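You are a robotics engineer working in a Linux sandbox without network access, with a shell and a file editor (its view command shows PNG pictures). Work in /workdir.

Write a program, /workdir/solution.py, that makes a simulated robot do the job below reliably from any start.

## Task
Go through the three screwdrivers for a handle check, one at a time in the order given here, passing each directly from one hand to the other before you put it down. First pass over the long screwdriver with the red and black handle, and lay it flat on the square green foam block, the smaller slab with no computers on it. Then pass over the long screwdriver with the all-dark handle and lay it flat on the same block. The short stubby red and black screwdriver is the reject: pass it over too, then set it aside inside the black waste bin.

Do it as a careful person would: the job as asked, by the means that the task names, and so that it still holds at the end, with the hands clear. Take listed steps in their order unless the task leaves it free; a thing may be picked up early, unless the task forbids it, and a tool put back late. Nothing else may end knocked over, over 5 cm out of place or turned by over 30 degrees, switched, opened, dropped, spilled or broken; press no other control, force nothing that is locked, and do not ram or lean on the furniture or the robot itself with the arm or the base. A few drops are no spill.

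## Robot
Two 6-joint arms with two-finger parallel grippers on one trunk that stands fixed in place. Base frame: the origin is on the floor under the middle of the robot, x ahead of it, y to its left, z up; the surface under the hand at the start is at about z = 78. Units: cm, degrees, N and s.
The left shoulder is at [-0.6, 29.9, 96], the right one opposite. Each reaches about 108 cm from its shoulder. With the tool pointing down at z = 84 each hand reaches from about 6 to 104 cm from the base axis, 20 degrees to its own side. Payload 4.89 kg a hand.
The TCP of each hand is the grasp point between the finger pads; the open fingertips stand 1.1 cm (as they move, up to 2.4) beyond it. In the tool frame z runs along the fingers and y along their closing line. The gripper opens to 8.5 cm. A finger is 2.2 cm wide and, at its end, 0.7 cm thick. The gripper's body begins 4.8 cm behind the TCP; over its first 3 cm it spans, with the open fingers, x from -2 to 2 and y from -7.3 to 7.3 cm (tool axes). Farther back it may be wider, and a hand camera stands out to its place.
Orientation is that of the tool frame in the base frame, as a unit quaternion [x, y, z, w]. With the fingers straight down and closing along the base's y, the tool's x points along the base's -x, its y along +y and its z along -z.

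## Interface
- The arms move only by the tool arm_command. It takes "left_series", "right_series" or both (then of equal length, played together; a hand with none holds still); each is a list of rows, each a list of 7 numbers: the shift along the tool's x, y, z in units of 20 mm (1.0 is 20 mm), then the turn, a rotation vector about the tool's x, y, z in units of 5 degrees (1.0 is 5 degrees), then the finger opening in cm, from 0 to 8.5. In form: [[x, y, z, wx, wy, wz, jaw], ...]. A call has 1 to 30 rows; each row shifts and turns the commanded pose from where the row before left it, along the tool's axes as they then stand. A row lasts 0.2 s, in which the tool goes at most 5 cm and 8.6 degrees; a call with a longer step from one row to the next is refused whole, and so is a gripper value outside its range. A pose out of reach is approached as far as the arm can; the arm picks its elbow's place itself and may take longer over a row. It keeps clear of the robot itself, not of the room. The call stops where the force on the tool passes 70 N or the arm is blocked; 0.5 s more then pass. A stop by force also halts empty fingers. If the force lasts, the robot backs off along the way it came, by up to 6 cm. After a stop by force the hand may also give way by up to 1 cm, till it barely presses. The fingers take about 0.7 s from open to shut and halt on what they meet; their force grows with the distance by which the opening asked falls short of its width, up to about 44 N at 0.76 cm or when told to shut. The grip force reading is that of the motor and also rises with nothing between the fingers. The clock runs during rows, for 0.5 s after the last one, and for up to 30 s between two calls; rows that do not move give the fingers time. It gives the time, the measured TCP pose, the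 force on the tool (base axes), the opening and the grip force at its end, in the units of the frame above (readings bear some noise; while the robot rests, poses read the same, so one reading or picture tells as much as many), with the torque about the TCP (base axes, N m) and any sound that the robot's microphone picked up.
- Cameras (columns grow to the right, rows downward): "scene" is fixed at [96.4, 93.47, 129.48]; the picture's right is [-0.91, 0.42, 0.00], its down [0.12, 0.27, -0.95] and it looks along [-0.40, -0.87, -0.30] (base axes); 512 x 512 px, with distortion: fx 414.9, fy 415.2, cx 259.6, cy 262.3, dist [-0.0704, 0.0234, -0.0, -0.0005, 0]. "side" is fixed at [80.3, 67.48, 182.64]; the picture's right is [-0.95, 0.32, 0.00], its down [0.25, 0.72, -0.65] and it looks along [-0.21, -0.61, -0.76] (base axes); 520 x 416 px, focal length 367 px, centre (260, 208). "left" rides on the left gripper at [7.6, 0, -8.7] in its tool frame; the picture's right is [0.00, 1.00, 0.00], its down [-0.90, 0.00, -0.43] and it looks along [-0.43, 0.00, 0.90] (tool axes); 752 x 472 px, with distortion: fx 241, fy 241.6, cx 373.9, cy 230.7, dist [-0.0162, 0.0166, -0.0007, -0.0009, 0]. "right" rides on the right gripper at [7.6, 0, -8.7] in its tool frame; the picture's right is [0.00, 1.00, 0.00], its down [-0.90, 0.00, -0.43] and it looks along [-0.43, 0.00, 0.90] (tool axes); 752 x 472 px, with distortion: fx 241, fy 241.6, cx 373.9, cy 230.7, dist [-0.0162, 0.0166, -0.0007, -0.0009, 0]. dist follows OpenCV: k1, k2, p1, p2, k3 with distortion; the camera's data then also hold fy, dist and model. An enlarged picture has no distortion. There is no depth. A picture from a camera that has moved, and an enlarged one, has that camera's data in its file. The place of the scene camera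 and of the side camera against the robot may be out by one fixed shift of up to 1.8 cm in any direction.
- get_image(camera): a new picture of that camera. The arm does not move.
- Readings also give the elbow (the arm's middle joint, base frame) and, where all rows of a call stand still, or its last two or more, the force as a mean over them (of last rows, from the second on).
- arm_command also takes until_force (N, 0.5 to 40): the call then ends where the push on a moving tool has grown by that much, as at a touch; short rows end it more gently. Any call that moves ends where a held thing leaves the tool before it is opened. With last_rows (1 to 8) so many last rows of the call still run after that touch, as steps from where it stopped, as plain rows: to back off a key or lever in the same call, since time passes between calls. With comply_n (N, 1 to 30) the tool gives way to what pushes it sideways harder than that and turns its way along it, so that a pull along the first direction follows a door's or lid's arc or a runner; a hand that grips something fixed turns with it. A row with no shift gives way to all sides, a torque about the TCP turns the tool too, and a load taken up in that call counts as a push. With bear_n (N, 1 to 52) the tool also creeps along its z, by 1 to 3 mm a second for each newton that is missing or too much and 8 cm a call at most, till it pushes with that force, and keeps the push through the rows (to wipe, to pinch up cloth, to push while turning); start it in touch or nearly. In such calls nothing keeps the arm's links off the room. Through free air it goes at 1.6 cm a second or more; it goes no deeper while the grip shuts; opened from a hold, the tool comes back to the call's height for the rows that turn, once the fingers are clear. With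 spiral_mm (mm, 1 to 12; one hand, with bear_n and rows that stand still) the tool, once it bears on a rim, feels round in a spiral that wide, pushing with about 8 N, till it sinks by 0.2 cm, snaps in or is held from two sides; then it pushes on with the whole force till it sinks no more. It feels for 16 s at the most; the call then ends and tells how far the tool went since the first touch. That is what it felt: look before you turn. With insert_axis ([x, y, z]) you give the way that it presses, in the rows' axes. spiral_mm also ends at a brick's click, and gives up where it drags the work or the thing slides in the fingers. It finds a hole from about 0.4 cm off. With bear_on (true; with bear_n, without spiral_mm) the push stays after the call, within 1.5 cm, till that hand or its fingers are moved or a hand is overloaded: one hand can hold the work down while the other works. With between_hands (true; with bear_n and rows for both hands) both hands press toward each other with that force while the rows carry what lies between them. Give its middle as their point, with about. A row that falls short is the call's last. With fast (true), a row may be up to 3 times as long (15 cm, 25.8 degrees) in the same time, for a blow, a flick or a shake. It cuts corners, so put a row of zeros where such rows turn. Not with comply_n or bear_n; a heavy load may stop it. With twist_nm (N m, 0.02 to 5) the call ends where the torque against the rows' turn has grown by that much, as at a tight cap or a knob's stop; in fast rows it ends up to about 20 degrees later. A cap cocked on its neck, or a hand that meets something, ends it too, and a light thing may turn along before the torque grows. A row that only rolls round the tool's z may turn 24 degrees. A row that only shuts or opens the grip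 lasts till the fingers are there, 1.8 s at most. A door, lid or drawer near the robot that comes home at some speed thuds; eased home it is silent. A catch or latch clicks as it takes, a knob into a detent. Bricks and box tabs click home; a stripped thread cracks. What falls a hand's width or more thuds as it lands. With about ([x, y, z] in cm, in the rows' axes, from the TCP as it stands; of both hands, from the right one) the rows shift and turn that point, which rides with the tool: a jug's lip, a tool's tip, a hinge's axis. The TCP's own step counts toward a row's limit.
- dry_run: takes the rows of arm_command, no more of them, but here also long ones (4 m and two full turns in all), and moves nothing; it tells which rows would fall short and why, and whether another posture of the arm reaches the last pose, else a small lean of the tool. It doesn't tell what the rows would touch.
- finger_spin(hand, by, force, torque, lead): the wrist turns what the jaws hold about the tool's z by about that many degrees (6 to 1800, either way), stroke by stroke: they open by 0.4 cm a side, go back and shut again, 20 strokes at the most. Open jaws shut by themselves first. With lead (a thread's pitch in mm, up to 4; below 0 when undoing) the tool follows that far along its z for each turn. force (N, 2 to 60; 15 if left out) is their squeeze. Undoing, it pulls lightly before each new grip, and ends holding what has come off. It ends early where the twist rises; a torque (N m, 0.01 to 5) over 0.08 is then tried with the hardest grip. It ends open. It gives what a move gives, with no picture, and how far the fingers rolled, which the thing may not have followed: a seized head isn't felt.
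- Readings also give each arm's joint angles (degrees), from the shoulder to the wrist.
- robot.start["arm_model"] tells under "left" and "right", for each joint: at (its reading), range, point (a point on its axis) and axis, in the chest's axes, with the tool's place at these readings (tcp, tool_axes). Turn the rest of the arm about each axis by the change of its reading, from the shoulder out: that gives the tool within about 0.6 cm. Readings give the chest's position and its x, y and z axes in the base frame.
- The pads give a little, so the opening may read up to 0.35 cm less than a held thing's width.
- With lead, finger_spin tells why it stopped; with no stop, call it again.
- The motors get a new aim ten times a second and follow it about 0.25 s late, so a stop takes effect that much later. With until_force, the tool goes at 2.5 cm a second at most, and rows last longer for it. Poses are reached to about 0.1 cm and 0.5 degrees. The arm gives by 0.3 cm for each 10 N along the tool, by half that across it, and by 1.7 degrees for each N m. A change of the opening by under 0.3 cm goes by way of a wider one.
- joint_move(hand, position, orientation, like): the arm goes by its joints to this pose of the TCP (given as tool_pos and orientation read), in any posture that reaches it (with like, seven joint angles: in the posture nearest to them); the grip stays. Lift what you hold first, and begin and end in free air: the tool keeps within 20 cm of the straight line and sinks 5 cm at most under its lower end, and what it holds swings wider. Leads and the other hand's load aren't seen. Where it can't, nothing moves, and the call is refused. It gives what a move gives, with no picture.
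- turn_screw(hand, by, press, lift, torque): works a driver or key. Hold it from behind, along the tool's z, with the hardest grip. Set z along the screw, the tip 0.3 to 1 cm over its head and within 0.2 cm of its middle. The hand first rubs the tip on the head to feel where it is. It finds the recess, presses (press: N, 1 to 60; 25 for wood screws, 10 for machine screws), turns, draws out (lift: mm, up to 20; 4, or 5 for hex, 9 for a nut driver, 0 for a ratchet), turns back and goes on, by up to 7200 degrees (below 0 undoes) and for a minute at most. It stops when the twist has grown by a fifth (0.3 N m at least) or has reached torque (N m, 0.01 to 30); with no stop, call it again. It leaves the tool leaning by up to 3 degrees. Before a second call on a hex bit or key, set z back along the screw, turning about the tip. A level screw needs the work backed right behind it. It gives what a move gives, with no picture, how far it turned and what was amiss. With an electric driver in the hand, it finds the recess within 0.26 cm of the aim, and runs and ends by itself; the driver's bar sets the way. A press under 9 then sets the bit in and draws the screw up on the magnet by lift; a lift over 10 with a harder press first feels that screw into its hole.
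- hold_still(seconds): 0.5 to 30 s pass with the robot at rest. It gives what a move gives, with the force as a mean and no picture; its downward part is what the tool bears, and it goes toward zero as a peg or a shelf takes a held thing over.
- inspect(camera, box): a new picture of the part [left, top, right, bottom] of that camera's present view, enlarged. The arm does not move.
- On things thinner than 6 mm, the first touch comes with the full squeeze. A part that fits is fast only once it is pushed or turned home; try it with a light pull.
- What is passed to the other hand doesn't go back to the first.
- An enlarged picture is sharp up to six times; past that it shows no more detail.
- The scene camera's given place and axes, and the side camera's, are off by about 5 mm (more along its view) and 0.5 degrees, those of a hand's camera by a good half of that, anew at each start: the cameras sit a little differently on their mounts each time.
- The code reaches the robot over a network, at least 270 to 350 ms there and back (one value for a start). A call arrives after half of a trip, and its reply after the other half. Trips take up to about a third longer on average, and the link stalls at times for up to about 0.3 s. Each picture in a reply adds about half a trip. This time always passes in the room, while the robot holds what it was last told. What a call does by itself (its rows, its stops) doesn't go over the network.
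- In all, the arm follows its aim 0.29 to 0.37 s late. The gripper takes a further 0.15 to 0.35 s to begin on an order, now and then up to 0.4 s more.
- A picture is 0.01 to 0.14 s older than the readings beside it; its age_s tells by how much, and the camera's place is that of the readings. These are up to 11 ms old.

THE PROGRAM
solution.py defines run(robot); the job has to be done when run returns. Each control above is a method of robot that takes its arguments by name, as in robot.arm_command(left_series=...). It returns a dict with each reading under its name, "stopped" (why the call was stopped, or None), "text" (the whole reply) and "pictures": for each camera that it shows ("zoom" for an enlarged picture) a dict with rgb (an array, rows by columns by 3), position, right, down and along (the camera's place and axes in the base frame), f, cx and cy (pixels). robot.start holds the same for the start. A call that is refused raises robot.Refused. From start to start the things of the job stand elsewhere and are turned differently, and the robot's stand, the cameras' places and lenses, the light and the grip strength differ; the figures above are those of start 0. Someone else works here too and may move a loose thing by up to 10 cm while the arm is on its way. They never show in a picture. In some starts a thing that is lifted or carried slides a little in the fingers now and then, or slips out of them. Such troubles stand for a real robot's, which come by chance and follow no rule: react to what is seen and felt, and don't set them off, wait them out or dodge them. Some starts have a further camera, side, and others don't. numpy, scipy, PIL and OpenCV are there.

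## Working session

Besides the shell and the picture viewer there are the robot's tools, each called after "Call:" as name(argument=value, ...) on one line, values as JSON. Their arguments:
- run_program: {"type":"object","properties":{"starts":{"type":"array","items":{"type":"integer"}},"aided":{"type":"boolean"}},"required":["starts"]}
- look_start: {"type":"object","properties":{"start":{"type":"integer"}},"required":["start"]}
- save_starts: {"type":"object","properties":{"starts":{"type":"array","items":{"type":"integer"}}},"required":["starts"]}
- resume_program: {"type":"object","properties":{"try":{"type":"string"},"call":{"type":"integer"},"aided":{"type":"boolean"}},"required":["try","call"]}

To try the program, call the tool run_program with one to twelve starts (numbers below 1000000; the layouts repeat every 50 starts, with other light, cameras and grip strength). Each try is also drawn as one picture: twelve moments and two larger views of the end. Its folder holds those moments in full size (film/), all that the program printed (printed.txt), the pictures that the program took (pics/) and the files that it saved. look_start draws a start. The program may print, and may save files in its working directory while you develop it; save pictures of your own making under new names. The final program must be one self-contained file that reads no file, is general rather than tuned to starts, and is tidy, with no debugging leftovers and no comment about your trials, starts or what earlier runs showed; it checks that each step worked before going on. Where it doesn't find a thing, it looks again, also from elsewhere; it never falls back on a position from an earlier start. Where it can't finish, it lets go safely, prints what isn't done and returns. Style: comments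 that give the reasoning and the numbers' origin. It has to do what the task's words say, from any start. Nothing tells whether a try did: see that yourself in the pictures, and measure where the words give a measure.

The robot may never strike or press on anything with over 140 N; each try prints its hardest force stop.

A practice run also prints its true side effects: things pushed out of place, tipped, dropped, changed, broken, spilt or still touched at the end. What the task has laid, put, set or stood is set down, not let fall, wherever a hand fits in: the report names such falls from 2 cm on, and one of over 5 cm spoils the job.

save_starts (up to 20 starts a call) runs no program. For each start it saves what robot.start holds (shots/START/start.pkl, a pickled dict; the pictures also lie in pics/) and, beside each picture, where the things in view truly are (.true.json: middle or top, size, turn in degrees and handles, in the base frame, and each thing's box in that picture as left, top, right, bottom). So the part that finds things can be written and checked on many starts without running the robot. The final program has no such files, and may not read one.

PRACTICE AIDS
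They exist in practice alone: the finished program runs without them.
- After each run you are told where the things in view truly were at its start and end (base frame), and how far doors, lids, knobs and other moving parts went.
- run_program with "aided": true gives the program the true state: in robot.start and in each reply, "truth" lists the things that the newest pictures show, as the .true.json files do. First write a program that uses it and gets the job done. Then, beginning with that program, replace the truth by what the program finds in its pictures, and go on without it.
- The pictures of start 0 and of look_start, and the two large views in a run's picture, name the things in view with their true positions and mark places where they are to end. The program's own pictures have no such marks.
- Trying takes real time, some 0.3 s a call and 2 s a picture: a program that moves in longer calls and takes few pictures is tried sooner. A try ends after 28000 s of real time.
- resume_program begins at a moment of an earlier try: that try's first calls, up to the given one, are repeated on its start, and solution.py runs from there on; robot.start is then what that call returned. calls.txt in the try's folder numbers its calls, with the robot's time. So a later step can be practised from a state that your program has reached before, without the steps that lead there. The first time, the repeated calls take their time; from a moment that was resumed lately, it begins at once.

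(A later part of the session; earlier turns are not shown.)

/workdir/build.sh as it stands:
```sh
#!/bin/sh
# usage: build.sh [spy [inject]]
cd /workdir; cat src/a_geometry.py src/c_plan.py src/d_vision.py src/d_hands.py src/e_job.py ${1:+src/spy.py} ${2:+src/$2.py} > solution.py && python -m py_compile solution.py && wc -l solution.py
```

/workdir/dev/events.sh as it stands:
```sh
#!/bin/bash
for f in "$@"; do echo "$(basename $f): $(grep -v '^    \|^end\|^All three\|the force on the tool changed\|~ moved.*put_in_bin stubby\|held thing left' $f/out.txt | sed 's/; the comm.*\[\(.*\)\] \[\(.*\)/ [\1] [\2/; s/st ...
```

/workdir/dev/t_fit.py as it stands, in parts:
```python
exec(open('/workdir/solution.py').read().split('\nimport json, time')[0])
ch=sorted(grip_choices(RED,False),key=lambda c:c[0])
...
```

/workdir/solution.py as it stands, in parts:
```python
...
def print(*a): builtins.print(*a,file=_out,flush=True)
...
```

Call:
run_program(starts=[712,201,49,261,181,147,442,936], aided=true)

```text
start 712: the program ran to its end; ended at 329 s after 133 calls; force stops 0; side effects: none; picture: runs/032_start712/film.png
truly, at the start (base frame, cm): flat screwdriver middle [61.5, 39.4, 79.5], turned -22.0 degrees; foam block middle [84.4, 2.4, 79.2], turned -116.0 degrees; cross screwdriver middle [65.7, -36.8, 79.5], turned 124.0 degrees; stubby screwdriver middle [56.4, -20.7, 79.6], turned -178.0 degrees; waste bin middle [87.0, -25.0, 91.5], turned 90.0 degrees
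truly, at the end (base frame, cm): flat screwdriver middle [81.6, 0.5, 82.0], turned 139.0 degrees; foam block middle [84.3, 2.4, 79.2], turned -116.0 degrees; cross screwdriver middle [85.4, 5.6, 82.0], turned 142.0 degrees; stubby screwdriver middle [82.1, -27.7, 81.7], turned -131.0 degrees; waste bin middle [87.0, -25.0, 91.5], turned 90.0 degrees; network cable middle [55.3, 19.6, 78.3]
truly, parts that move: yellow cable b-end plug latch turns from 0 (shut) to 4 (open) degrees: -0 at the start, -0 to -0 on the way, -0 at the end; yellow cable a-end plug latch turns from 0 (shut) to 4 (open) degrees: -0 at the start, -0 to -0 on the way, -0 at the end; charge level button slides from 0 (shut) to 1 (open) mm: -0 at the start, -0 to -0 on the way, -0 at the end

start 201: the program ran to its end; ended at 362 s after 139 calls; force stops 0; side effects: none; picture: runs/032_start201/film.png
truly, at the start (base frame, cm): flat screwdriver middle [69.6, 32.5, 79.5], turned -86.0 degrees; foam block middle [87.3, -2.4, 79.2], turned -78.0 degrees; cross screwdriver middle [63.0, -32.0, 79.5], turned 90.0 degrees; stubby screwdriver middle [60.0, -7.7, 79.6], turned 18.0 degrees; waste bin middle [80.9, -35.9, 91.5], turned 171.0 degrees
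truly, at the end (base frame, cm): flat screwdriver middle [85.9, 0.8, 82.0], turned -180.0 degrees; foam block middle [87.3, -2.4, 79.2], turned -78.0 degrees; cross screwdriver middle [86.0, -6.5, 82.0], turned -178.0 degrees; stubby screwdriver middle [75.2, -37.1, 81.8], turned -152.0 degrees; waste bin middle [80.9, -35.9, 91.5], turned 171.0 degrees; network cable middle [55.3, 14.6, 78.3]
truly, parts that move: power strip switch turns from -11 (shut) to 11 (open) degrees: -11 at the start, -11 to -11 on the way, -11 at the end; node 1 cooling fan turns from 0 (shut) to 360 (open) degrees: -0 at the start, -0 to -0 on the way, -0 at the end; yellow cable a-end plug latch turns from 0 (shut) to 4 (open) degrees: -0 at the start, -0 to -0 on the way, -0 at the end; yellow cable b-end plug latch turns from 0 (shut) to 4 (open) degrees: -0 at the start, -0 to -0 on the way, -0 at the end; charge level button slides from 0 (shut) to 1 (open) mm: -0 at the start, -0 to -0 on the way, -0 at the end; node 1 power button slides from 0 (shut) to 1 (open) mm: -0 at the start, -0 to -0 on the way, -0 at the end

start 49: the program ran to its end; ended at 348 s after 137 calls; force stops 0; side effects: none; picture: runs/032_start49/film.png
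truly, at the start (base frame, cm): flat screwdriver middle [63.0, 36.0, 79.5], turned 90.0 degrees; foam block middle [86.9, 2.8, 79.2], turned 3.0 degrees; cross screwdriver middle [58.0, -32.0, 79.5], turned 90.0 degrees; stubby screwdriver middle [51.0, -20.6, 79.6], turned -79.0 degrees; waste bin middle [75.1, -39.5, 91.5], turned 172.0 degrees
truly, at the end (base frame, cm): flat screwdriver middle [85.2, 6.0, 82.0], turned 171.0 degrees; foam block middle [86.8, 2.7, 79.2], turned 3.0 degrees; cross screwdriver middle [88.1, -1.1, 82.0], turned -8.0 degrees; stubby screwdriver middle [69.4, -40.9, 81.8], turned -154.0 degrees; waste bin middle [75.1, -39.5, 91.5], turned 172.0 degrees; network cable middle [50.3, 14.6, 78.3]
truly, parts that move: yellow cable a-end plug latch turns from 0 (shut) to 4 (open) degrees: -0 at the start, -0 to -0 on the way, -0 at the end; node 1 power button slides from 0 (shut) to 1 (open) mm: -0 at the start, -0 to -0 on the way, -0 at the end; yellow cable b-end plug latch turns from 0 (shut) to 4 (open) degrees: -0 at the start, -0 to -0 on the way, -0 at the end; charge level button slides from 0 (shut) to 1 (open) mm: -0 at the start, -0 to -0 on the way, -0 at the end; node 1 cooling fan turns from 0 (shut) to 360 (open) degrees: -0 at the start, -0 to -0 on the way, -0 at the end

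start 261: the program ran to its end; ended at 399 s after 155 calls; force stops 0; side effects: none; picture: runs/032_start261/film.png
truly, at the start (base frame, cm): flat screwdriver middle [43.2, 34.5, 79.5], turned -41.0 degrees; foam block middle [78.4, -6.2, 79.2], turned 40.0 degrees; cross screwdriver middle [55.7, -21.1, 79.5], turned -89.0 degrees; stubby screwdriver middle [39.9, -17.4, 79.6], turned -133.0 degrees; waste bin middle [77.7, -44.3, 91.5], turned -106.0 degrees
truly, at the end (base frame, cm): flat screwdriver middle [75.8, -9.3, 82.0], turned -66.0 degrees; foam block middle [78.5, -6.1, 79.2], turned 40.0 degrees; cross screwdriver middle [80.8, -3.5, 82.0], turned 115.0 degrees; stubby screwdriver middle [72.1, -45.2, 81.8], turned -157.0 degrees; waste bin middle [77.7, -44.3, 91.5], turned -106.0 degrees
truly, parts that move: grey cable a-end plug latch turns from 0 (shut) to 4 (open) degrees: -0 at the start, -0 to -0 on the way, -0 at the end; node 1 power button slides from 0 (shut) to 1 (open) mm: -0 at the start, -0 to -0 on the way, -0 at the end; charge level button slides from 0 (shut) to 1 (open) mm: -0 at the start, -0 to -0 on the way, -0 at the end; yellow cable a-end plug latch turns from 0 (shut) to 4 (open) degrees: -0 at the start, -0 to -0 on the way, -0 at the end; yellow cable b-end plug latch turns from 0 (shut) to 4 (open) degrees: -0 at the start, -0 to -0 on the way, -0 at the end; monitor power button slides from 0 (shut) to 2 (open) mm: -0 at the start, -0 to -0 on the way, -0 at the end

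start 181: the program ran to its end; ended at 340 s after 133 calls; force stops 0; side effects: none; picture: runs/032_start181/film.png
truly, at the start (base frame, cm): flat screwdriver middle [57.0, 44.9, 79.5], turned 33.0 degrees; foam block middle [84.6, 2.5, 79.2], turned -163.0 degrees; cross screwdriver middle [55.1, -35.2, 79.5], turned 134.0 degrees; stubby screwdriver middle [46.4, -13.1, 79.6], turned 150.0 degrees; waste bin middle [83.8, -34.0, 91.5], turned -174.0 degrees
truly, at the end (base frame, cm): flat screwdriver middle [82.3, 5.0, 82.0], turned -175.0 degrees; foam block middle [84.6, 2.5, 79.2], turned -163.0 degrees; cross screwdriver middle [81.4, -1.7, 82.0], turned -179.0 degrees; stubby screwdriver middle [78.6, -35.8, 81.6], turned -147.0 degrees; waste bin middle [83.8, -34.0, 91.5], turned -174.0 degrees; network cable middle [50.3, 19.6, 78.3]
truly, parts that move: yellow cable a-end plug latch turns from 0 (shut) to 4 (open) degrees: -0 at the start, -0 to -0 on the way, -0 at the end; yellow cable b-end plug latch turns from 0 (shut) to 4 (open) degrees: -0 at the start, -0 to -0 on the way, -0 at the end; charge level button slides from 0 (shut) to 1 (open) mm: -0 at the start, -0 to -0 on the way, -0 at the end; node 1 power button slides from 0 (shut) to 1 (open) mm: -0 at the start, -0 to -0 on the way, -0 at the end; monitor power button slides from 0 (shut) to 2 (open) mm: -0 at the start, -0 to -0 on the way, -0 at the end

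start 147: the program ran to its end; ended at 350 s after 135 calls; force stops 0; side effects: none; picture: runs/032_start147/film.png
truly, at the start (base frame, cm): flat screwdriver middle [64.2, 37.8, 79.5], turned 97.0 degrees; foam block middle [84.1, -4.3, 79.2], turned -83.0 degrees; cross screwdriver middle [60.2, -32.7, 79.5], turned -75.0 degrees; stubby screwdriver middle [56.1, -9.2, 79.6], turned 11.0 degrees; waste bin middle [80.1, -37.3, 91.5], turned 79.0 degrees
truly, at the end (base frame, cm): flat screwdriver middle [82.8, -1.1, 82.0], turned 176.0 degrees; foam block middle [84.1, -4.2, 79.2], turned -83.0 degrees; cross screwdriver middle [82.3, -7.3, 82.0], turned 170.0 degrees; stubby screwdriver middle [74.7, -38.5, 81.7], turned -156.0 degrees; waste bin middle [80.1, -37.3, 91.5], turned 79.0 degrees; network cable middle [50.3, 14.6, 78.3]
truly, parts that move: yellow cable a-end plug latch turns from 0 (shut) to 4 (open) degrees: -0 at the start, -0 to -0 on the way, -0 at the end; node 1 power button slides from 0 (shut) to 1 (open) mm: -0 at the start, -0 to -0 on the way, -0 at the end; node 1 cooling fan turns from 0 (shut) to 360 (open) degrees: -0 at the start, -0 to -0 on the way, -0 at the end; yellow cable b-end plug latch turns from 0 (shut) to 4 (open) degrees: -0 at the start, -0 to -0 on the way, -0 at the end; charge level button slides from 0 (shut) to 1 (open) mm: -0 at the start, -0 to -0 on the way, -0 at the end; monitor power button slides from 0 (shut) to 2 (open) mm: -0 at the start, -0 to -0 on the way, -0 at the end

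start 442: the program ran to its end; ended at 345 s after 135 calls; force stops 0; side effects: none; picture: runs/032_start442/film.png
truly, at the start (base frame, cm): flat screwdriver middle [65.1, 28.1, 79.5], turned 90.0 degrees; foam block middle [75.9, -0.6, 79.2], turned -160.0 degrees; cross screwdriver middle [54.1, -35.0, 79.5], turned 107.0 degrees; stubby screwdriver middle [47.7, -19.2, 79.6], turned -25.0 degrees; waste bin middle [79.0, -36.0, 91.5], turned -151.0 degrees
truly, at the end (base frame, cm): flat screwdriver middle [71.8, 0.2, 82.0], turned 98.0 degrees; foam block middle [75.8, -0.5, 79.2], turned -160.0 degrees; cross screwdriver middle [78.6, 0.7, 82.0], turned 99.0 degrees; stubby screwdriver middle [73.9, -38.6, 81.6], turned -137.0 degrees; waste bin middle [79.0, -36.0, 91.5], turned -151.0 degrees; network cable middle [50.3, 14.6, 78.3]
truly, parts that move: yellow cable b-end plug latch turns from 0 (shut) to 4 (open) degrees: -0 at the start, -0 to -0 on the way, -0 at the end; yellow cable a-end plug latch turns from 0 (shut) to 4 (open) degrees: -0 at the start, -0 to -0 on the way, -0 at the end; node 1 power button slides from 0 (shut) to 1 (open) mm: -0 at the start, -0 to -0 on the way, -0 at the end; charge level button slides from 0 (shut) to 1 (open) mm: -0 at the start, -0 to -0 on the way, -0 at the end

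start 936: the program ran to its end; ended at 366 s after 136 calls; force stops 0; side effects: none; picture: runs/032_start936/film.png
truly, at the start (base frame, cm): flat screwdriver middle [63.0, 36.0, 79.5], turned 90.0 degrees; foam block middle [70.3, 4.7, 79.2], turned -93.0 degrees; cross screwdriver middle [55.7, -33.9, 79.5], turned -86.0 degrees; stubby screwdriver middle [45.7, -7.3, 79.6], turned 2.0 degrees; waste bin middle [78.8, -29.0, 91.5], turned -147.0 degrees
truly, at the end (base frame, cm): flat screwdriver middle [70.6, 8.4, 82.0], turned 165.0 degrees; foam block middle [70.2, 4.7, 79.2], turned -93.0 degrees; cross screwdriver middle [68.2, 2.0, 82.0], turned 164.0 degrees; stubby screwdriver middle [73.9, -31.3, 81.5], turned -141.0 degrees; waste bin middle [78.8, -29.0, 91.5], turned -147.0 degrees; network cable middle [50.3, 14.6, 78.3]
truly, parts that move: yellow cable a-end plug latch turns from 0 (shut) to 4 (open) degrees: -0 at the start, -0 to -0 on the way, -0 at the end; node 1 power button slides from 0 (shut) to 1 (open) mm: -0 at the start, -0 to -0 on the way, -0 at the end; yellow cable b-end plug latch turns from 0 (shut) to 4 (open) degrees: -0 at the start, -0 to -0 on the way, -0 at the end; charge level button slides from 0 (shut) to 1 (open) mm: -0 at the start, -0 to -0 on the way, -0 at the end; monitor power button slides from 0 (shut) to 2 (open) mm: -0 at the start, -0 to -0 on the way, -0 at the end
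```

```bash
cd /workdir && dev/events.sh runs/032_start*; grep -h "shows_on_block/seen_again\|shows_on_block.*seen_again" runs/032_start*/out.txt | awk '{print $(NF>0?5:0), $0}' | cut -c1-150 | head -50; grep -h "cand" runs/032_start712/out.txt
```

```text
032_start147: hole -10.0 tilt 0|hole -10.0 tilt 0|
032_start181: hole -8.0 tilt 0|hole -8.0 tilt 0|
032_start201: hole -8.0 tilt 0|hole -28.0 tilt 0|
032_start261: hole -10.0 tilt 0|hole -6.0 tilt 0| ~102 stubby [44.6, -13.7, 79.6] -133.0 0|doubt 103 pick stubby|STUBBY: it has been moved|
032_start442: hole -10.0 tilt 0|hole -12.0 tilt 0|
032_start49: hole -12.0 tilt 0|hole -8.0 tilt 0|doubt 56 pick cross|
032_start712: hole -6.0 tilt 0|hole -10.0 tilt 0|
032_start936: hole -8.0 tilt 0|hole -8.0 tilt 0|
m0.83     fit 44 shows_on_block flat/seen_again m0.83 c0.86 [-0.1 -0.2 -0.   0.5  0. ]
m0.86     fit 86 shows_on_block cross/seen_again m0.86 c0.87 [-0.2 -0.2 -0.   0.5  0. ]
m0.81     fit 132 shows_on_block flat/seen_again m0.81 c0.84 [-0.  -0.2 -0.   0.6  0. ]
m0.87     fit 135 shows_on_block cross/seen_again m0.87 c0.88 [-0.2 -0.2 -0.   0.5  0. ]
m0.86     fit 43 shows_on_block flat/seen_again m0.86 c0.90 [-0.6  0.4  0.  -0.6  0. ]
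m0.85     fit 85 shows_on_block cross/seen_again m0.85 c0.86 [ 0.8  0.1 -0.1  0.4  0. ]
m0.86     fit 130 shows_on_block flat/seen_again m0.86 c0.90 [-0.6  0.4  0.  -0.5  0. ]
m0.85     fit 133 shows_on_block cross/seen_again m0.85 c0.86 [ 0.8  0.1 -0.1  0.5  0. ]
m0.86     fit 45 shows_on_block flat/seen_again m0.86 c0.90 [-0.6  0.2  0.  -1.5  0. ]
m0.83     fit 89 shows_on_block cross/seen_again m0.83 c0.84 [ 0.1  0.4 -0.  -0.   0. ]
m0.86     fit 136 shows_on_block flat/seen_again m0.86 c0.91 [-0.5  0.2  0.  -1.6  0. ]
m0.83     fit 139 shows_on_block cross/seen_again m0.83 c0.84 [ 0.1  0.4 -0.  -0.   0. ]
m0.88     fit 52 shows_on_block flat/seen_again m0.88 c0.91 [-0.3  0.1 -0.   0.4 -0. ]
m0.87     fit 93 shows_on_block cross/seen_again m0.87 c0.88 [-0.1 -0.1 -0.  -1.   0. ]
m0.88     fit 152 shows_on_block flat/seen_again m0.88 c0.92 [-0.2  0.  -0.   0.5 -0. ]
m0.85     fit 155 shows_on_block cross/seen_again m0.85 c0.86 [-0.1 -0.1 -0.  -1.3  0. ]
m0.85     fit 44 shows_on_block flat/seen_again m0.85 c0.88 [-0.8  0.5  0.  -1.8 -0. ]
m0.84     fit 86 shows_on_block cross/seen_again m0.84 c0.86 [-0.6  0.6  0.  -1.6 -0. ]
m0.85     fit 132 shows_on_block flat/seen_again m0.85 c0.88 [-0.8  0.4 -0.  -1.6 -0. ]
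m0.83     fit 135 shows_on_block cross/seen_again m0.83 c0.85 [-0.5  0.5  0.  -1.7 -0. ]
m0.87     fit 45 shows_on_block flat/seen_again m0.87 c0.91 [-0.8  0.6  0.1 -0.7  0. ]
m0.87     fit 89 shows_on_block cross/seen_again m0.87 c0.87 [-0.3 -0.3  0.   0.8  0. ]
m0.87     fit 134 shows_on_block flat/seen_again m0.87 c0.91 [-0.8  0.6  0.1 -0.7  0. ]
m0.88     fit 137 shows_on_block cross/seen_again m0.88 c0.89 [-0.3 -0.3  0.   0.7 -0. ]
m0.87     fit 43 shows_on_block flat/seen_again m0.87 c0.91 [-0.7  0.3  0.  -0.8  0. ]
m0.85     fit 85 shows_on_block cross/seen_again m0.85 c0.88 [-0.6 -0.1  0.  -2.4 -0. ]
m0.86     fit 130 shows_on_block flat/seen_again m0.86 c0.89 [-0.7  0.2  0.  -0.5  0. ]
m0.85     fit 133 shows_on_block cross/seen_again m0.85 c0.87 [-0.7 -0.2  0.  -2.1 -0. ]
m0.85     fit 44 shows_on_block flat/seen_again m0.85 c0.90 [-1.  -0.3  0.1 -0.1  0. ]
m0.87     fit 87 shows_on_block cross/seen_again m0.87 c0.92 [-1.1 -0.2  0.1  0.2  0. ]
m0.85     fit 133 shows_on_block flat/seen_again m0.85 c0.90 [-0.9 -0.1  0.1 -0.9  0. ]
m0.87     fit 136 shows_on_block cross/seen_again m0.87 c0.93 [-1.1 -0.2  0.   0.3  0. ]
    cand 5 flat e1.10 0.87 0.72 sh 0.48 0.15 [-0.1 -0.   0.   0.6  0. ]
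    cand 46 cross e1.13 0.9 0.81 sh 0.47 0.08 [-0.5 -0.   0.  -0.2  0. ]
    cand 88 stubby e1.11 0.89 0.69 sh 0.6 0.08 [-0.3  0.3 -0.  -1.8 -0. ]
```

```bash
cd /workdir && ./build.sh && awk 'length>120{print FILENAME": "FNR": "length}' solution.py; python - <<'E'
import ast,re,collections
src=open('/workdir/solution.py').read(); t=ast.parse(src)
names=collections.Counter(re.findall(r'[A-Za-z_][A-Za-z_0-9]*',re.sub(r'#.*','',src)))
defs=[n.name for n in ast.walk(t) if isinstance(n,(ast.FunctionDef,ast.ClassDef))]
for n in t.body:
    if isinstance(n,ast.Assign):
        defs+=[x.id for tg in n.targets for x in ast.walk(tg) if isinstance(x,ast.Name)]
print('unused:',[d for d in defs if names[d]<2])
for f in ast.walk(t):
    if isinstance(f,ast.FunctionDef):
        st={x.id for x in ast.walk(f) if isinstance(x,ast.Name) and isinstance(x.ctx,ast.Store)}|{a.arg for a in f.args.args}
        ld={x.id for x in ast.walk(f) if isinstance(x,ast.Name) and isinstance(x.ctx,ast.Load)}
        u=st-ld-{'_','self'}
        if u: print(f.name,u)
print([l for l in src.splitlines() if re.search(r'open\(|truth|pickle|start \d|trial|run \d|earlier',l)])
E
python -m pyflakes solution.py 2>&1 | head; rm -rf /tmp/src_run033; cp -r src /tmp/src_run033; md5sum solution.py; ls runs | sed 's/.*start//' | sort -n | uniq | tr '\n' ' '
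```

```text
1603 solution.py
unused: []
[]
python3.13: No module named pyflakes
91cacb4e230ebd0e60b4bdc1f13e4806  solution.py
0 1 2 3 4 5 6 7 8 9 10 11 12 13 14 15 16 17 18 19 20 21 22 23 24 25 26 27 28 29 30 31 32 33 34 35 36 37 38 39 40 41 42 43 44 45 46 47 48 49 50 51 52 53 54 55 56 59 60 61 62 63 64 65 73 83 100 101 102 103 104 105 106 107 108 109 110 111 112 113 114 115 116 117 118 119 120 121 122 123 124 125 126 127 128 129 130 131 132 133 134 135 136 137 138 139 147 149 151 158 169 170 175 181 186 198 201 202 208 216 219 229 233 260 261 273 280 287 349 391 442 494 546 603 657 712 773 828 883 936 
```

Call:
run_program(starts=[1012,1051,1099,1143,1207,1268,1324,1385,1430,1476,1539,1594])

```text
start 1012: the program ran to its end; ended at 355 s after 135 calls; force stops 0; side effects: none; picture: runs/033_start1012/film.png
truly, at the start (base frame, cm): flat screwdriver middle [61.5, 39.4, 79.5], turned -22.0 degrees; foam block middle [84.4, 2.4, 79.2], turned -116.0 degrees; cross screwdriver middle [65.7, -36.8, 79.5], turned 124.0 degrees; stubby screwdriver middle [56.4, -20.7, 79.6], turned -178.0 degrees; waste bin middle [87.0, -25.0, 91.5], turned 90.0 degrees
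truly, at the end (base frame, cm): flat screwdriver middle [81.5, 0.9, 82.0], turned 140.0 degrees; foam block middle [84.3, 2.4, 79.2], turned -116.0 degrees; cross screwdriver middle [85.5, 6.3, 82.0], turned 140.0 degrees; stubby screwdriver middle [82.2, -27.4, 81.4], turned -140.0 degrees; waste bin middle [87.0, -25.0, 91.5], turned 90.0 degrees; network cable middle [55.3, 19.6, 78.3]
truly, parts that move: yellow cable b-end plug latch turns from 0 (shut) to 4 (open) degrees: -0 at the start, -0 to -0 on the way, -0 at the end; yellow cable a-end plug latch turns from 0 (shut) to 4 (open) degrees: -0 at the start, -0 to -0 on the way, -0 at the end; charge level button slides from 0 (shut) to 1 (open) mm: -0 at the start, -0 to -0 on the way, -0 at the end
All three were passed over; the long ones lie on the block, the stubby is in the bin.

start 1051: the program ran to its end; ended at 505 s after 197 calls; force stops 0; side effects: none; picture: runs/033_start1051/film.png
truly, at the start (base frame, cm): flat screwdriver middle [69.6, 32.5, 79.5], turned -86.0 degrees; foam block middle [87.3, -2.4, 79.2], turned -78.0 degrees; cross screwdriver middle [63.0, -32.0, 79.5], turned 90.0 degrees; stubby screwdriver middle [60.0, -7.7, 79.6], turned 18.0 degrees; waste bin middle [80.9, -35.9, 91.5], turned 171.0 degrees
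truly, at the end (base frame, cm): flat screwdriver middle [85.7, 1.2, 82.0], turned 176.0 degrees; foam block middle [87.1, -2.4, 79.2], turned -78.0 degrees; cross screwdriver middle [85.6, -6.1, 81.8], turned -180.0 degrees; stubby screwdriver middle [76.6, -39.1, 81.3], turned -134.0 degrees; waste bin middle [80.9, -35.9, 91.5], turned 171.0 degrees; network cable middle [55.3, 14.6, 78.3]
truly, parts that move: power strip switch turns from -11 (shut) to 11 (open) degrees: -11 at the start, -11 to -11 on the way, -11 at the end; node 1 cooling fan turns from 0 (shut) to 360 (open) degrees: -0 at the start, -0 to -0 on the way, -0 at the end; yellow cable a-end plug latch turns from 0 (shut) to 4 (open) degrees: -0 at the start, -0 to -0 on the way, -0 at the end; yellow cable b-end plug latch turns from 0 (shut) to 4 (open) degrees: -0 at the start, -0 to -0 on the way, -0 at the end; charge level button slides from 0 (shut) to 1 (open) mm: -0 at the start, -0 to -0 on the way, -0 at the end; node 1 power button slides from 0 (shut) to 1 (open) mm: -0 at the start, -0 to -0 on the way, -0 at the end
long dark screwdriver: it slipped out of the right hand
long dark screwdriver: it slipped out of the right hand
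stubby screwdriver: it slipped out of the left hand
All three were passed over; the long ones lie on the block, the stubby is in the bin.

start 1099: the program ran to its end; ended at 384 s after 149 calls; force stops 0; side effects: none; picture: runs/033_start1099/film.png
truly, at the start (base frame, cm): flat screwdriver middle [63.0, 36.0, 79.5], turned 90.0 degrees; foam block middle [86.9, 2.7, 79.2], turned 3.0 degrees; cross screwdriver middle [58.0, -32.0, 79.5], turned 90.0 degrees; stubby screwdriver middle [51.0, -20.6, 79.6], turned -79.0 degrees; waste bin middle [75.1, -39.5, 91.5], turned 172.0 degrees
truly, at the end (base frame, cm): flat screwdriver middle [85.2, 5.3, 81.8], turned 173.0 degrees; foam block middle [86.9, 2.7, 79.2], turned 3.0 degrees; cross screwdriver middle [88.0, -1.3, 82.0], turned -10.0 degrees; stubby screwdriver middle [69.4, -40.2, 82.0], turned -157.0 degrees; waste bin middle [75.1, -39.5, 91.5], turned 172.0 degrees; network cable middle [50.3, 14.6, 78.3]
truly, parts that move: yellow cable a-end plug latch turns from 0 (shut) to 4 (open) degrees: -0 at the start, -0 to -0 on the way, -0 at the end; node 1 power button slides from 0 (shut) to 1 (open) mm: -0 at the start, -0 to -0 on the way, -0 at the end; yellow cable b-end plug latch turns from 0 (shut) to 4 (open) degrees: -0 at the start, -0 to -0 on the way, -0 at the end; node 1 cooling fan turns from 0 (shut) to 360 (open) degrees: -0 at the start, -0 to -0 on the way, -0 at the end; charge level button slides from 0 (shut) to 1 (open) mm: -0 at the start, -0 to -0 on the way, -0 at the end
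long red and black screwdriver: it slipped out of the left hand
All three were passed over; the long ones lie on the block, the stubby is in the bin.

start 1143: the program ran to its end; ended at 360 s after 133 calls; force stops 0; side effects: none; picture: runs/033_start1143/film.png
truly, at the start (base frame, cm): flat screwdriver middle [62.2, 28.6, 79.5], turned 162.0 degrees; foam block middle [81.8, -2.9, 79.2], turned -104.0 degrees; cross screwdriver middle [63.6, -31.9, 79.5], turned 146.0 degrees; stubby screwdriver middle [60.5, -15.2, 79.6], turned -137.0 degrees; waste bin middle [91.0, -35.9, 91.5], turned -178.0 degrees
truly, at the end (base frame, cm): flat screwdriver middle [82.1, 0.8, 82.0], turned 155.0 degrees; foam block middle [81.8, -2.8, 79.2], turned -104.0 degrees; cross screwdriver middle [81.7, -6.2, 82.0], turned -27.0 degrees; stubby screwdriver middle [85.8, -38.1, 81.6], turned -143.0 degrees; waste bin middle [91.0, -35.9, 91.5], turned -178.0 degrees
truly, parts that move: node 1 cooling fan turns from 0 (shut) to 360 (open) degrees: -0 at the start, -0 to -0 on the way, -0 at the end; yellow cable b-end plug latch turns from 0 (shut) to 4 (open) degrees: -0 at the start, -0 to -0 on the way, -0 at the end; yellow cable a-end plug latch turns from 0 (shut) to 4 (open) degrees: -0 at the start, -0 to -0 on the way, -0 at the end; charge level button slides from 0 (shut) to 1 (open) mm: -0 at the start, -0 to -0 on the way, -0 at the end; node 1 power button slides from 0 (shut) to 1 (open) mm: -0 at the start, -0 to -0 on the way, -0 at the end
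All three were passed over; the long ones lie on the block, the stubby is in the bin.

start 1207: the program ran to its end; ended at 328 s after 132 calls; force stops 0; side effects: none; picture: runs/033_start1207/film.png
truly, at the start (base frame, cm): flat screwdriver middle [56.7, 42.6, 79.5], turned -147.0 degrees; foam block middle [70.9, 2.9, 79.2], turned -80.0 degrees; cross screwdriver middle [52.9, -33.9, 79.5], turned 36.0 degrees; stubby screwdriver middle [44.3, -13.5, 79.6], turned 65.0 degrees; waste bin middle [80.0, -31.4, 91.5], turned 92.0 degrees
truly, at the end (base frame, cm): flat screwdriver middle [70.0, 6.4, 82.0], turned 176.0 degrees; foam block middle [70.9, 2.9, 79.2], turned -80.0 degrees; cross screwdriver middle [69.2, -0.2, 82.0], turned 176.0 degrees; stubby screwdriver middle [75.4, -34.3, 81.6], turned -133.0 degrees; waste bin middle [80.0, -31.4, 91.5], turned 92.0 degrees; network cable middle [50.3, 19.6, 78.3]
truly, parts that move: power strip switch turns from -11 (shut) to 11 (open) degrees: -11 at the start, -11 to -11 on the way, -11 at the end; node 1 cooling fan turns from 0 (shut) to 360 (open) degrees: -0 at the start, -0 to -0 on the way, -0 at the end; yellow cable b-end plug latch turns from 0 (shut) to 4 (open) degrees: -0 at the start, -0 to -0 on the way, -0 at the end; yellow cable a-end plug latch turns from 0 (shut) to 4 (open) degrees: -0 at the start, -0 to -0 on the way, -0 at the end; charge level button slides from 0 (shut) to 1 (open) mm: -0 at the start, -0 to -0 on the way, -0 at the end; monitor power button slides from 0 (shut) to 2 (open) mm: -0 at the start, -0 to -0 on the way, -0 at the end
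All three were passed over; the long ones lie on the block, the stubby is in the bin.

start 1268: the program ran to its end; ended at 391 s after 152 calls; force stops 0; side effects: none; picture: runs/033_start1268/film.png
truly, at the start (base frame, cm): flat screwdriver middle [58.5, 37.4, 79.5], turned 29.0 degrees; foam block middle [77.5, -0.3, 79.2], turned -133.0 degrees; cross screwdriver middle [56.8, -44.2, 79.5], turned -23.0 degrees; stubby screwdriver middle [46.2, -23.1, 79.6], turned 63.0 degrees; waste bin middle [84.3, -40.7, 91.5], turned 175.0 degrees
truly, at the end (base frame, cm): flat screwdriver middle [79.2, 3.5, 82.0], turned 121.0 degrees; foam block middle [77.6, -0.2, 79.2], turned -133.0 degrees; cross screwdriver middle [73.3, -0.5, 82.0], turned 123.0 degrees; stubby screwdriver middle [79.3, -42.5, 81.2], turned -146.0 degrees; waste bin middle [84.3, -40.7, 91.5], turned 175.0 degrees; network cable middle [50.3, 14.6, 78.3]
truly, parts that move: yellow cable a-end plug latch turns from 0 (shut) to 4 (open) degrees: -0 at the start, -0 to -0 on the way, -0 at the end; yellow cable b-end plug latch turns from 0 (shut) to 4 (open) degrees: -0 at the start, -0 to -0 on the way, -0 at the end; charge level button slides from 0 (shut) to 1 (open) mm: -0 at the start, -0 to -0 on the way, -0 at the end; monitor power button slides from 0 (shut) to 2 (open) mm: -0 at the start, -0 to -0 on the way, -0 at the end
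stubby screwdriver: it has been moved
All three were passed over; the long ones lie on the block, the stubby is in the bin.

start 1324: the program ran to its end; ended at 359 s after 132 calls; force stops 0; side effects: none; picture: runs/033_start1324/film.png
truly, at the start (base frame, cm): flat screwdriver middle [59.4, 45.1, 79.5], turned -2.0 degrees; foam block middle [86.0, -2.4, 79.2], turned -6.0 degrees; cross screwdriver middle [62.5, -41.0, 79.5], turned -107.0 degrees; stubby screwdriver middle [54.1, -13.8, 79.6], turned 43.0 degrees; waste bin middle [84.6, -28.2, 91.5], turned -86.0 degrees
truly, at the end (base frame, cm): flat screwdriver middle [84.4, 1.9, 82.0], turned 159.0 degrees; foam block middle [86.0, -2.4, 79.2], turned -6.0 degrees; cross screwdriver middle [85.9, -6.2, 82.0], turned -22.0 degrees; stubby screwdriver middle [79.8, -30.4, 81.2], turned -141.0 degrees; waste bin middle [84.6, -28.2, 91.5], turned -86.0 degrees; network cable middle [50.3, 14.6, 78.3]
truly, parts that move: grey cable a-end plug latch turns from 0 (shut) to 4 (open) degrees: -0 at the start, -0 to -0 on the way, -0 at the end; grey cable b-end plug latch turns from 0 (shut) to 4 (open) degrees: -0 at the start, -0 to -0 on the way, -0 at the end; yellow cable a-end plug latch turns from 0 (shut) to 4 (open) degrees: -0 at the start, -0 to -0 on the way, -0 at the end; yellow cable b-end plug latch turns from 0 (shut) to 4 (open) degrees: -0 at the start, -0 to -0 on the way, -0 at the end; charge level button slides from 0 (shut) to 1 (open) mm: -0 at the start, -0 to -0 on the way, -0 at the end; node 1 power button slides from 0 (shut) to 1 (open) mm: -0 at the start, -0 to -0 on the way, -0 at the end; monitor power button slides from 0 (shut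) to 2 (open) mm: -0 at the start, -0 to -0 on the way, -0 at the end
All three were passed over; the long ones lie on the block, the stubby is in the bin.

start 1385: the program ran to its end; ended at 361 s after 135 calls; force stops 0; side effects: none; picture: runs/033_start1385/film.png
truly, at the start (base frame, cm): flat screwdriver middle [68.0, 36.0, 79.5], turned 90.0 degrees; foam block middle [77.7, 3.3, 79.2], turned -22.0 degrees; cross screwdriver middle [61.0, -26.2, 79.5], turned -167.0 degrees; stubby screwdriver middle [56.5, -6.7, 79.6], turned 6.0 degrees; waste bin middle [87.0, -32.5, 91.5], turned -8.0 degrees
truly, at the end (base frame, cm): flat screwdriver middle [74.1, 4.1, 82.0], turned -126.0 degrees; foam block middle [77.7, 3.3, 79.2], turned -22.0 degrees; cross screwdriver middle [80.5, 1.6, 82.0], turned 53.0 degrees; stubby screwdriver middle [81.8, -34.5, 81.6], turned -143.0 degrees; waste bin middle [87.0, -32.5, 91.5], turned -8.0 degrees; network cable middle [55.3, 14.6, 78.3]
truly, parts that move: node 1 power button slides from 0 (shut) to 1 (open) mm: -0 at the start, -0 to -0 on the way, -0 at the end; yellow cable a-end plug latch turns from 0 (shut) to 4 (open) degrees: -0 at the start, -0 to -0 on the way, -0 at the end; yellow cable b-end plug latch turns from 0 (shut) to 4 (open) degrees: -0 at the start, -0 to -0 on the way, -0 at the end; node 1 cooling fan turns from 0 (shut) to 360 (open) degrees: -0 at the start, -0 to -0 on the way, -0 at the end; charge level button slides from 0 (shut) to 1 (open) mm: -0 at the start, -0 to -0 on the way, -0 at the end
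All three were passed over; the long ones lie on the block, the stubby is in the bin.

start 1430: the program ran to its end; ended at 335 s after 133 calls; force stops 0; side effects: none; picture: runs/033_start1430/film.png
truly, at the start (base frame, cm): flat screwdriver middle [56.0, 34.9, 79.5], turned 74.0 degrees; foam block middle [66.9, -1.7, 79.2], turned -29.0 degrees; cross screwdriver middle [53.2, -26.5, 79.5], turned -17.0 degrees; stubby screwdriver middle [42.6, -10.8, 79.6], turned -71.0 degrees; waste bin middle [77.0, -30.0, 91.5], turned 90.0 degrees
truly, at the end (base frame, cm): flat screwdriver middle [63.2, -0.2, 82.0], turned -132.0 degrees; foam block middle [66.9, -1.7, 79.2], turned -29.0 degrees; cross screwdriver middle [70.0, -2.8, 82.0], turned 47.0 degrees; stubby screwdriver middle [72.0, -32.4, 81.7], turned -138.0 degrees; waste bin middle [77.0, -30.0, 91.5], turned 90.0 degrees; network cable middle [45.3, 14.6, 78.3]
truly, parts that move: yellow cable b-end plug latch turns from 0 (shut) to 4 (open) degrees: -0 at the start, -0 to -0 on the way, -0 at the end; yellow cable a-end plug latch turns from 0 (shut) to 4 (open) degrees: -0 at the start, -0 to -0 on the way, -0 at the end; charge level button slides from 0 (shut) to 1 (open) mm: -0 at the start, -0 to -0 on the way, -0 at the end; monitor power button slides from 0 (shut) to 2 (open) mm: -0 at the start, -0 to -0 on the way, -0 at the end
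All three were passed over; the long ones lie on the block, the stubby is in the bin.

start 1476: the program ran to its end; ended at 340 s after 133 calls; force stops 0; side effects: none; picture: runs/033_start1476/film.png
truly, at the start (base frame, cm): flat screwdriver middle [61.2, 19.6, 79.5], turned -86.0 degrees; foam block middle [81.3, -6.0, 79.2], turned 30.0 degrees; cross screwdriver middle [58.3, -41.9, 79.5], turned -132.0 degrees; stubby screwdriver middle [52.9, -15.7, 79.6], turned -162.0 degrees; waste bin middle [81.6, -43.5, 91.5], turned -98.0 degrees
truly, at the end (base frame, cm): flat screwdriver middle [83.6, -4.0, 82.0], turned 109.0 degrees; foam block middle [81.4, -6.0, 79.2], turned 30.0 degrees; cross screwdriver middle [77.8, -8.0, 82.0], turned -73.0 degrees; stubby screwdriver middle [75.9, -43.6, 82.0], turned -163.0 degrees; waste bin middle [81.6, -43.5, 91.5], turned -98.0 degrees
truly, parts that move: node 1 cooling fan turns from 0 (shut) to 360 (open) degrees: -0 at the start, -0 to -0 on the way, -0 at the end; yellow cable a-end plug latch turns from 0 (shut) to 4 (open) degrees: -0 at the start, -0 to -0 on the way, -0 at the end; node 1 power button slides from 0 (shut) to 1 (open) mm: -0 at the start, -0 to -0 on the way, -0 at the end; charge level button slides from 0 (shut) to 1 (open) mm: -0 at the start, -0 to -0 on the way, -0 at the end; yellow cable b-end plug latch turns from 0 (shut) to 4 (open) degrees: -0 at the start, -0 to -0 on the way, -0 at the end; monitor power button slides from 0 (shut) to 2 (open) mm: -0 at the start, -0 to -0 on the way, -0 at the end
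All three were passed over; the long ones lie on the block, the stubby is in the bin.

start 1539: the program ran to its end; ended at 388 s after 152 calls; force stops 0; side effects: none; picture: runs/033_start1539/film.png
truly, at the start (base frame, cm): flat screwdriver middle [54.3, 41.0, 79.5], turned 174.0 degrees; foam block middle [82.6, 3.9, 79.2], turned -12.0 degrees; cross screwdriver middle [59.0, -31.9, 79.5], turned -94.0 degrees; stubby screwdriver middle [50.4, -20.6, 79.6], turned -77.0 degrees; waste bin middle [81.9, -28.5, 91.5], turned 141.0 degrees
truly, at the end (base frame, cm): flat screwdriver middle [81.3, 7.0, 81.8], turned 158.0 degrees; foam block middle [82.5, 3.9, 79.2], turned -12.0 degrees; cross screwdriver middle [78.2, 1.5, 82.0], turned 154.0 degrees; stubby screwdriver middle [77.2, -31.3, 81.6], turned -136.0 degrees; waste bin middle [81.9, -28.5, 91.5], turned 141.0 degrees; network cable middle [50.3, 19.6, 78.3]
truly, parts that move: node 1 cooling fan turns from 0 (shut) to 360 (open) degrees: -0 at the start, -0 to -0 on the way, -0 at the end; yellow cable b-end plug latch turns from 0 (shut) to 4 (open) degrees: -0 at the start, -0 to -0 on the way, -0 at the end; yellow cable a-end plug latch turns from 0 (shut) to 4 (open) degrees: -0 at the start, -0 to -0 on the way, -0 at the end; charge level button slides from 0 (shut) to 1 (open) mm: -0 at the start, -0 to -0 on the way, -0 at the end; node 1 power button slides from 0 (shut) to 1 (open) mm: -0 at the start, -0 to -0 on the way, -0 at the end; monitor power button slides from 0 (shut) to 2 (open) mm: -0 at the start, -0 to -0 on the way, -0 at the end
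long red and black screwdriver: it slipped out of the left hand
All three were passed over; the long ones lie on the block, the stubby is in the bin.

start 1594: the program ran to its end; ended at 370 s after 135 calls; force stops 0; side effects: none; picture: runs/033_start1594/film.png
truly, at the start (base frame, cm): flat screwdriver middle [63.0, 31.0, 79.5], turned 90.0 degrees; foam block middle [81.8, -5.6, 79.2], turned -131.0 degrees; cross screwdriver middle [57.5, -44.0, 79.5], turned -110.0 degrees; stubby screwdriver middle [47.0, -28.9, 79.6], turned -110.0 degrees; waste bin middle [83.9, -40.9, 91.5], turned 97.0 degrees
truly, at the end (base frame, cm): flat screwdriver middle [83.6, -2.6, 82.0], turned 125.0 degrees; foam block middle [81.7, -5.6, 79.2], turned -131.0 degrees; cross screwdriver middle [78.1, -6.6, 82.0], turned 125.0 degrees; stubby screwdriver middle [78.6, -42.9, 81.7], turned -142.0 degrees; waste bin middle [83.9, -40.9, 91.5], turned 97.0 degrees
truly, parts that move: node 1 power button slides from 0 (shut) to 1 (open) mm: -0 at the start, -0 to -0 on the way, -0 at the end; charge level button slides from 0 (shut) to 1 (open) mm: -0 at the start, -0 to -0 on the way, -0 at the end; yellow cable a-end plug latch turns from 0 (shut) to 4 (open) degrees: -0 at the start, -0 to -0 on the way, -0 at the end; yellow cable b-end plug latch turns from 0 (shut) to 4 (open) degrees: -0 at the start, -0 to -0 on the way, -0 at the end
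All three were passed over; the long ones lie on the block, the stubby is in the bin.
```

View /workdir/runs/033_start1051/film.png

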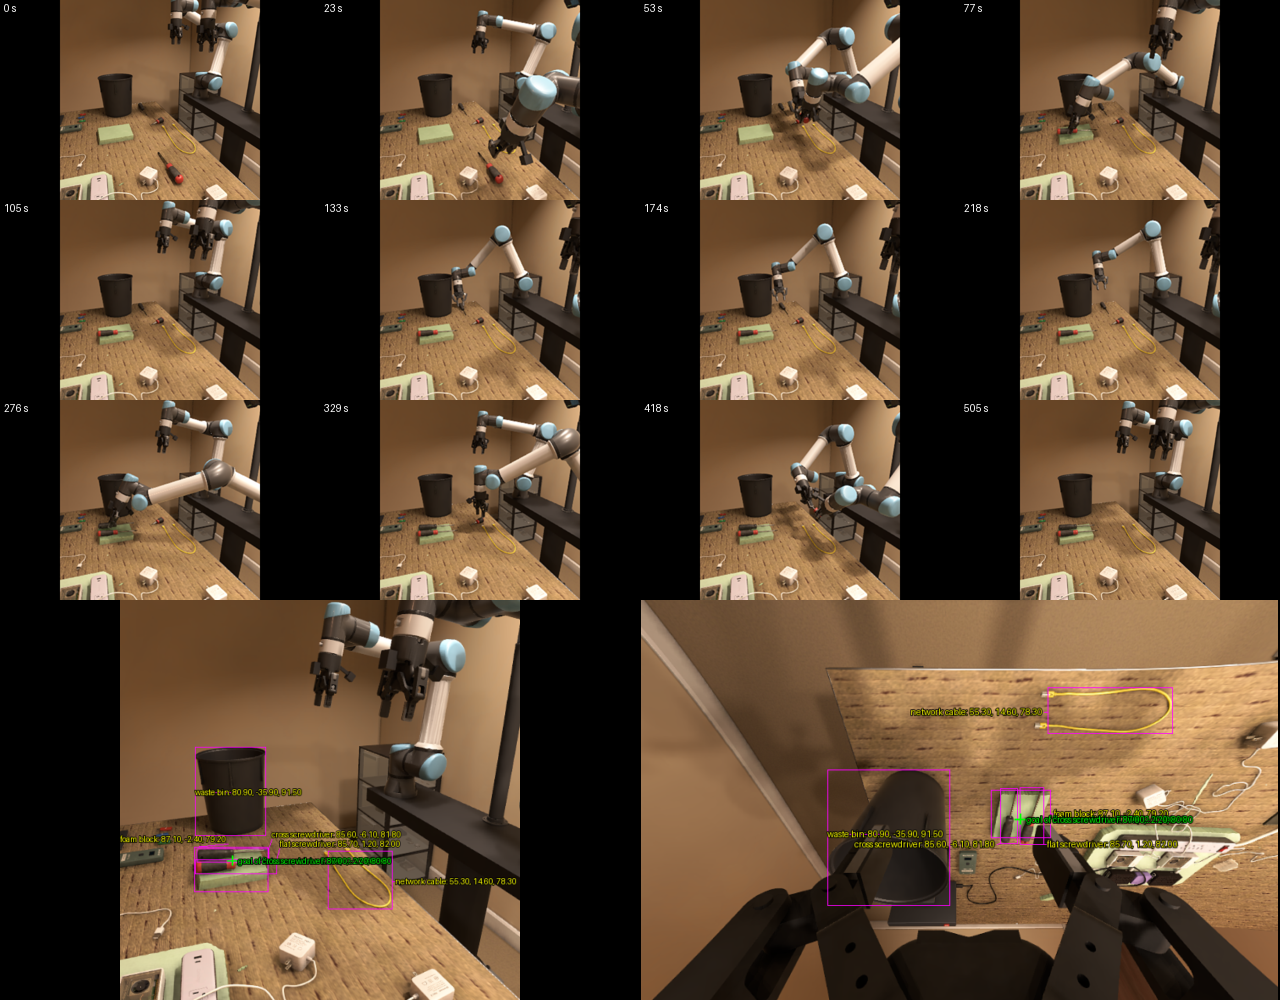

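```bash
cd /workdir && ls runs/033_start1051 runs/033_start1051/film; grep -n -i "held\|left the\|stopp" runs/033_start{1051,1099,1539}/calls.txt | cut -c1-260 | head -40; head -5 runs/033_start1051/calls.txt | cut -c1-300
```

```text
runs/033_start1051:
calls.txt
film
film.png
pics
printed.txt
solution.py

runs/033_start1051/film:
00_0s.png
01_23s.png
02_53s.png
03_77s.png
04_105s.png
05_133s.png
06_174s.png
07_218s.png
08_276s.png
09_329s.png
10_418s.png
11_505s.png
1 2.7 s arm_command
2 5.1 s arm_command
3 5.5 s get_image
4 6.1 s get_image
5 10.7 s inspect
```

```bash
cd /workdir && ls runs/033_start1012/pics | tail -20; python - <<'E'
import glob,cv2,numpy as np,re,json
tiles=[]
for r in sorted(glob.glob('/workdir/runs/033_start*')):
    ps=sorted(glob.glob(r+'/pics/*.png'))
    z=[p for p in ps if 'zoom' in p][-1]
    nz=[p for p in ps if 'zoom' not in p]
    b=nz[-5]
    a=cv2.resize(cv2.imread(z),(230,230))
    im=cv2.imread(b); im=np.clip(255*(im/255.)**0.55,0,255).astype(np.uint8)
    c=cv2.resize(im[20:330,220:530],(230,230))
    t=np.hstack([a,c]); cv2.putText(t,r.split('start')[1],(4,18),0,0.6,(255,255,255),2); tiles.append(t)
cv2.imwrite('/workdir/pics/end033.png',np.vstack([np.hstack(tiles[i:i+3]) for i in range(0,12,3)]))
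E
```

```text
144_left.json
144_left.png
145_right.json
145_right.png
151_right.json
151_right.png
162_right.json
162_right.png
165_left.json
165_left.png
166_right.json
166_right.png
167_zoom.json
167_zoom.png
168_left.json
168_left.png
169_right.json
169_right.png
170_zoom.json
170_zoom.png
```

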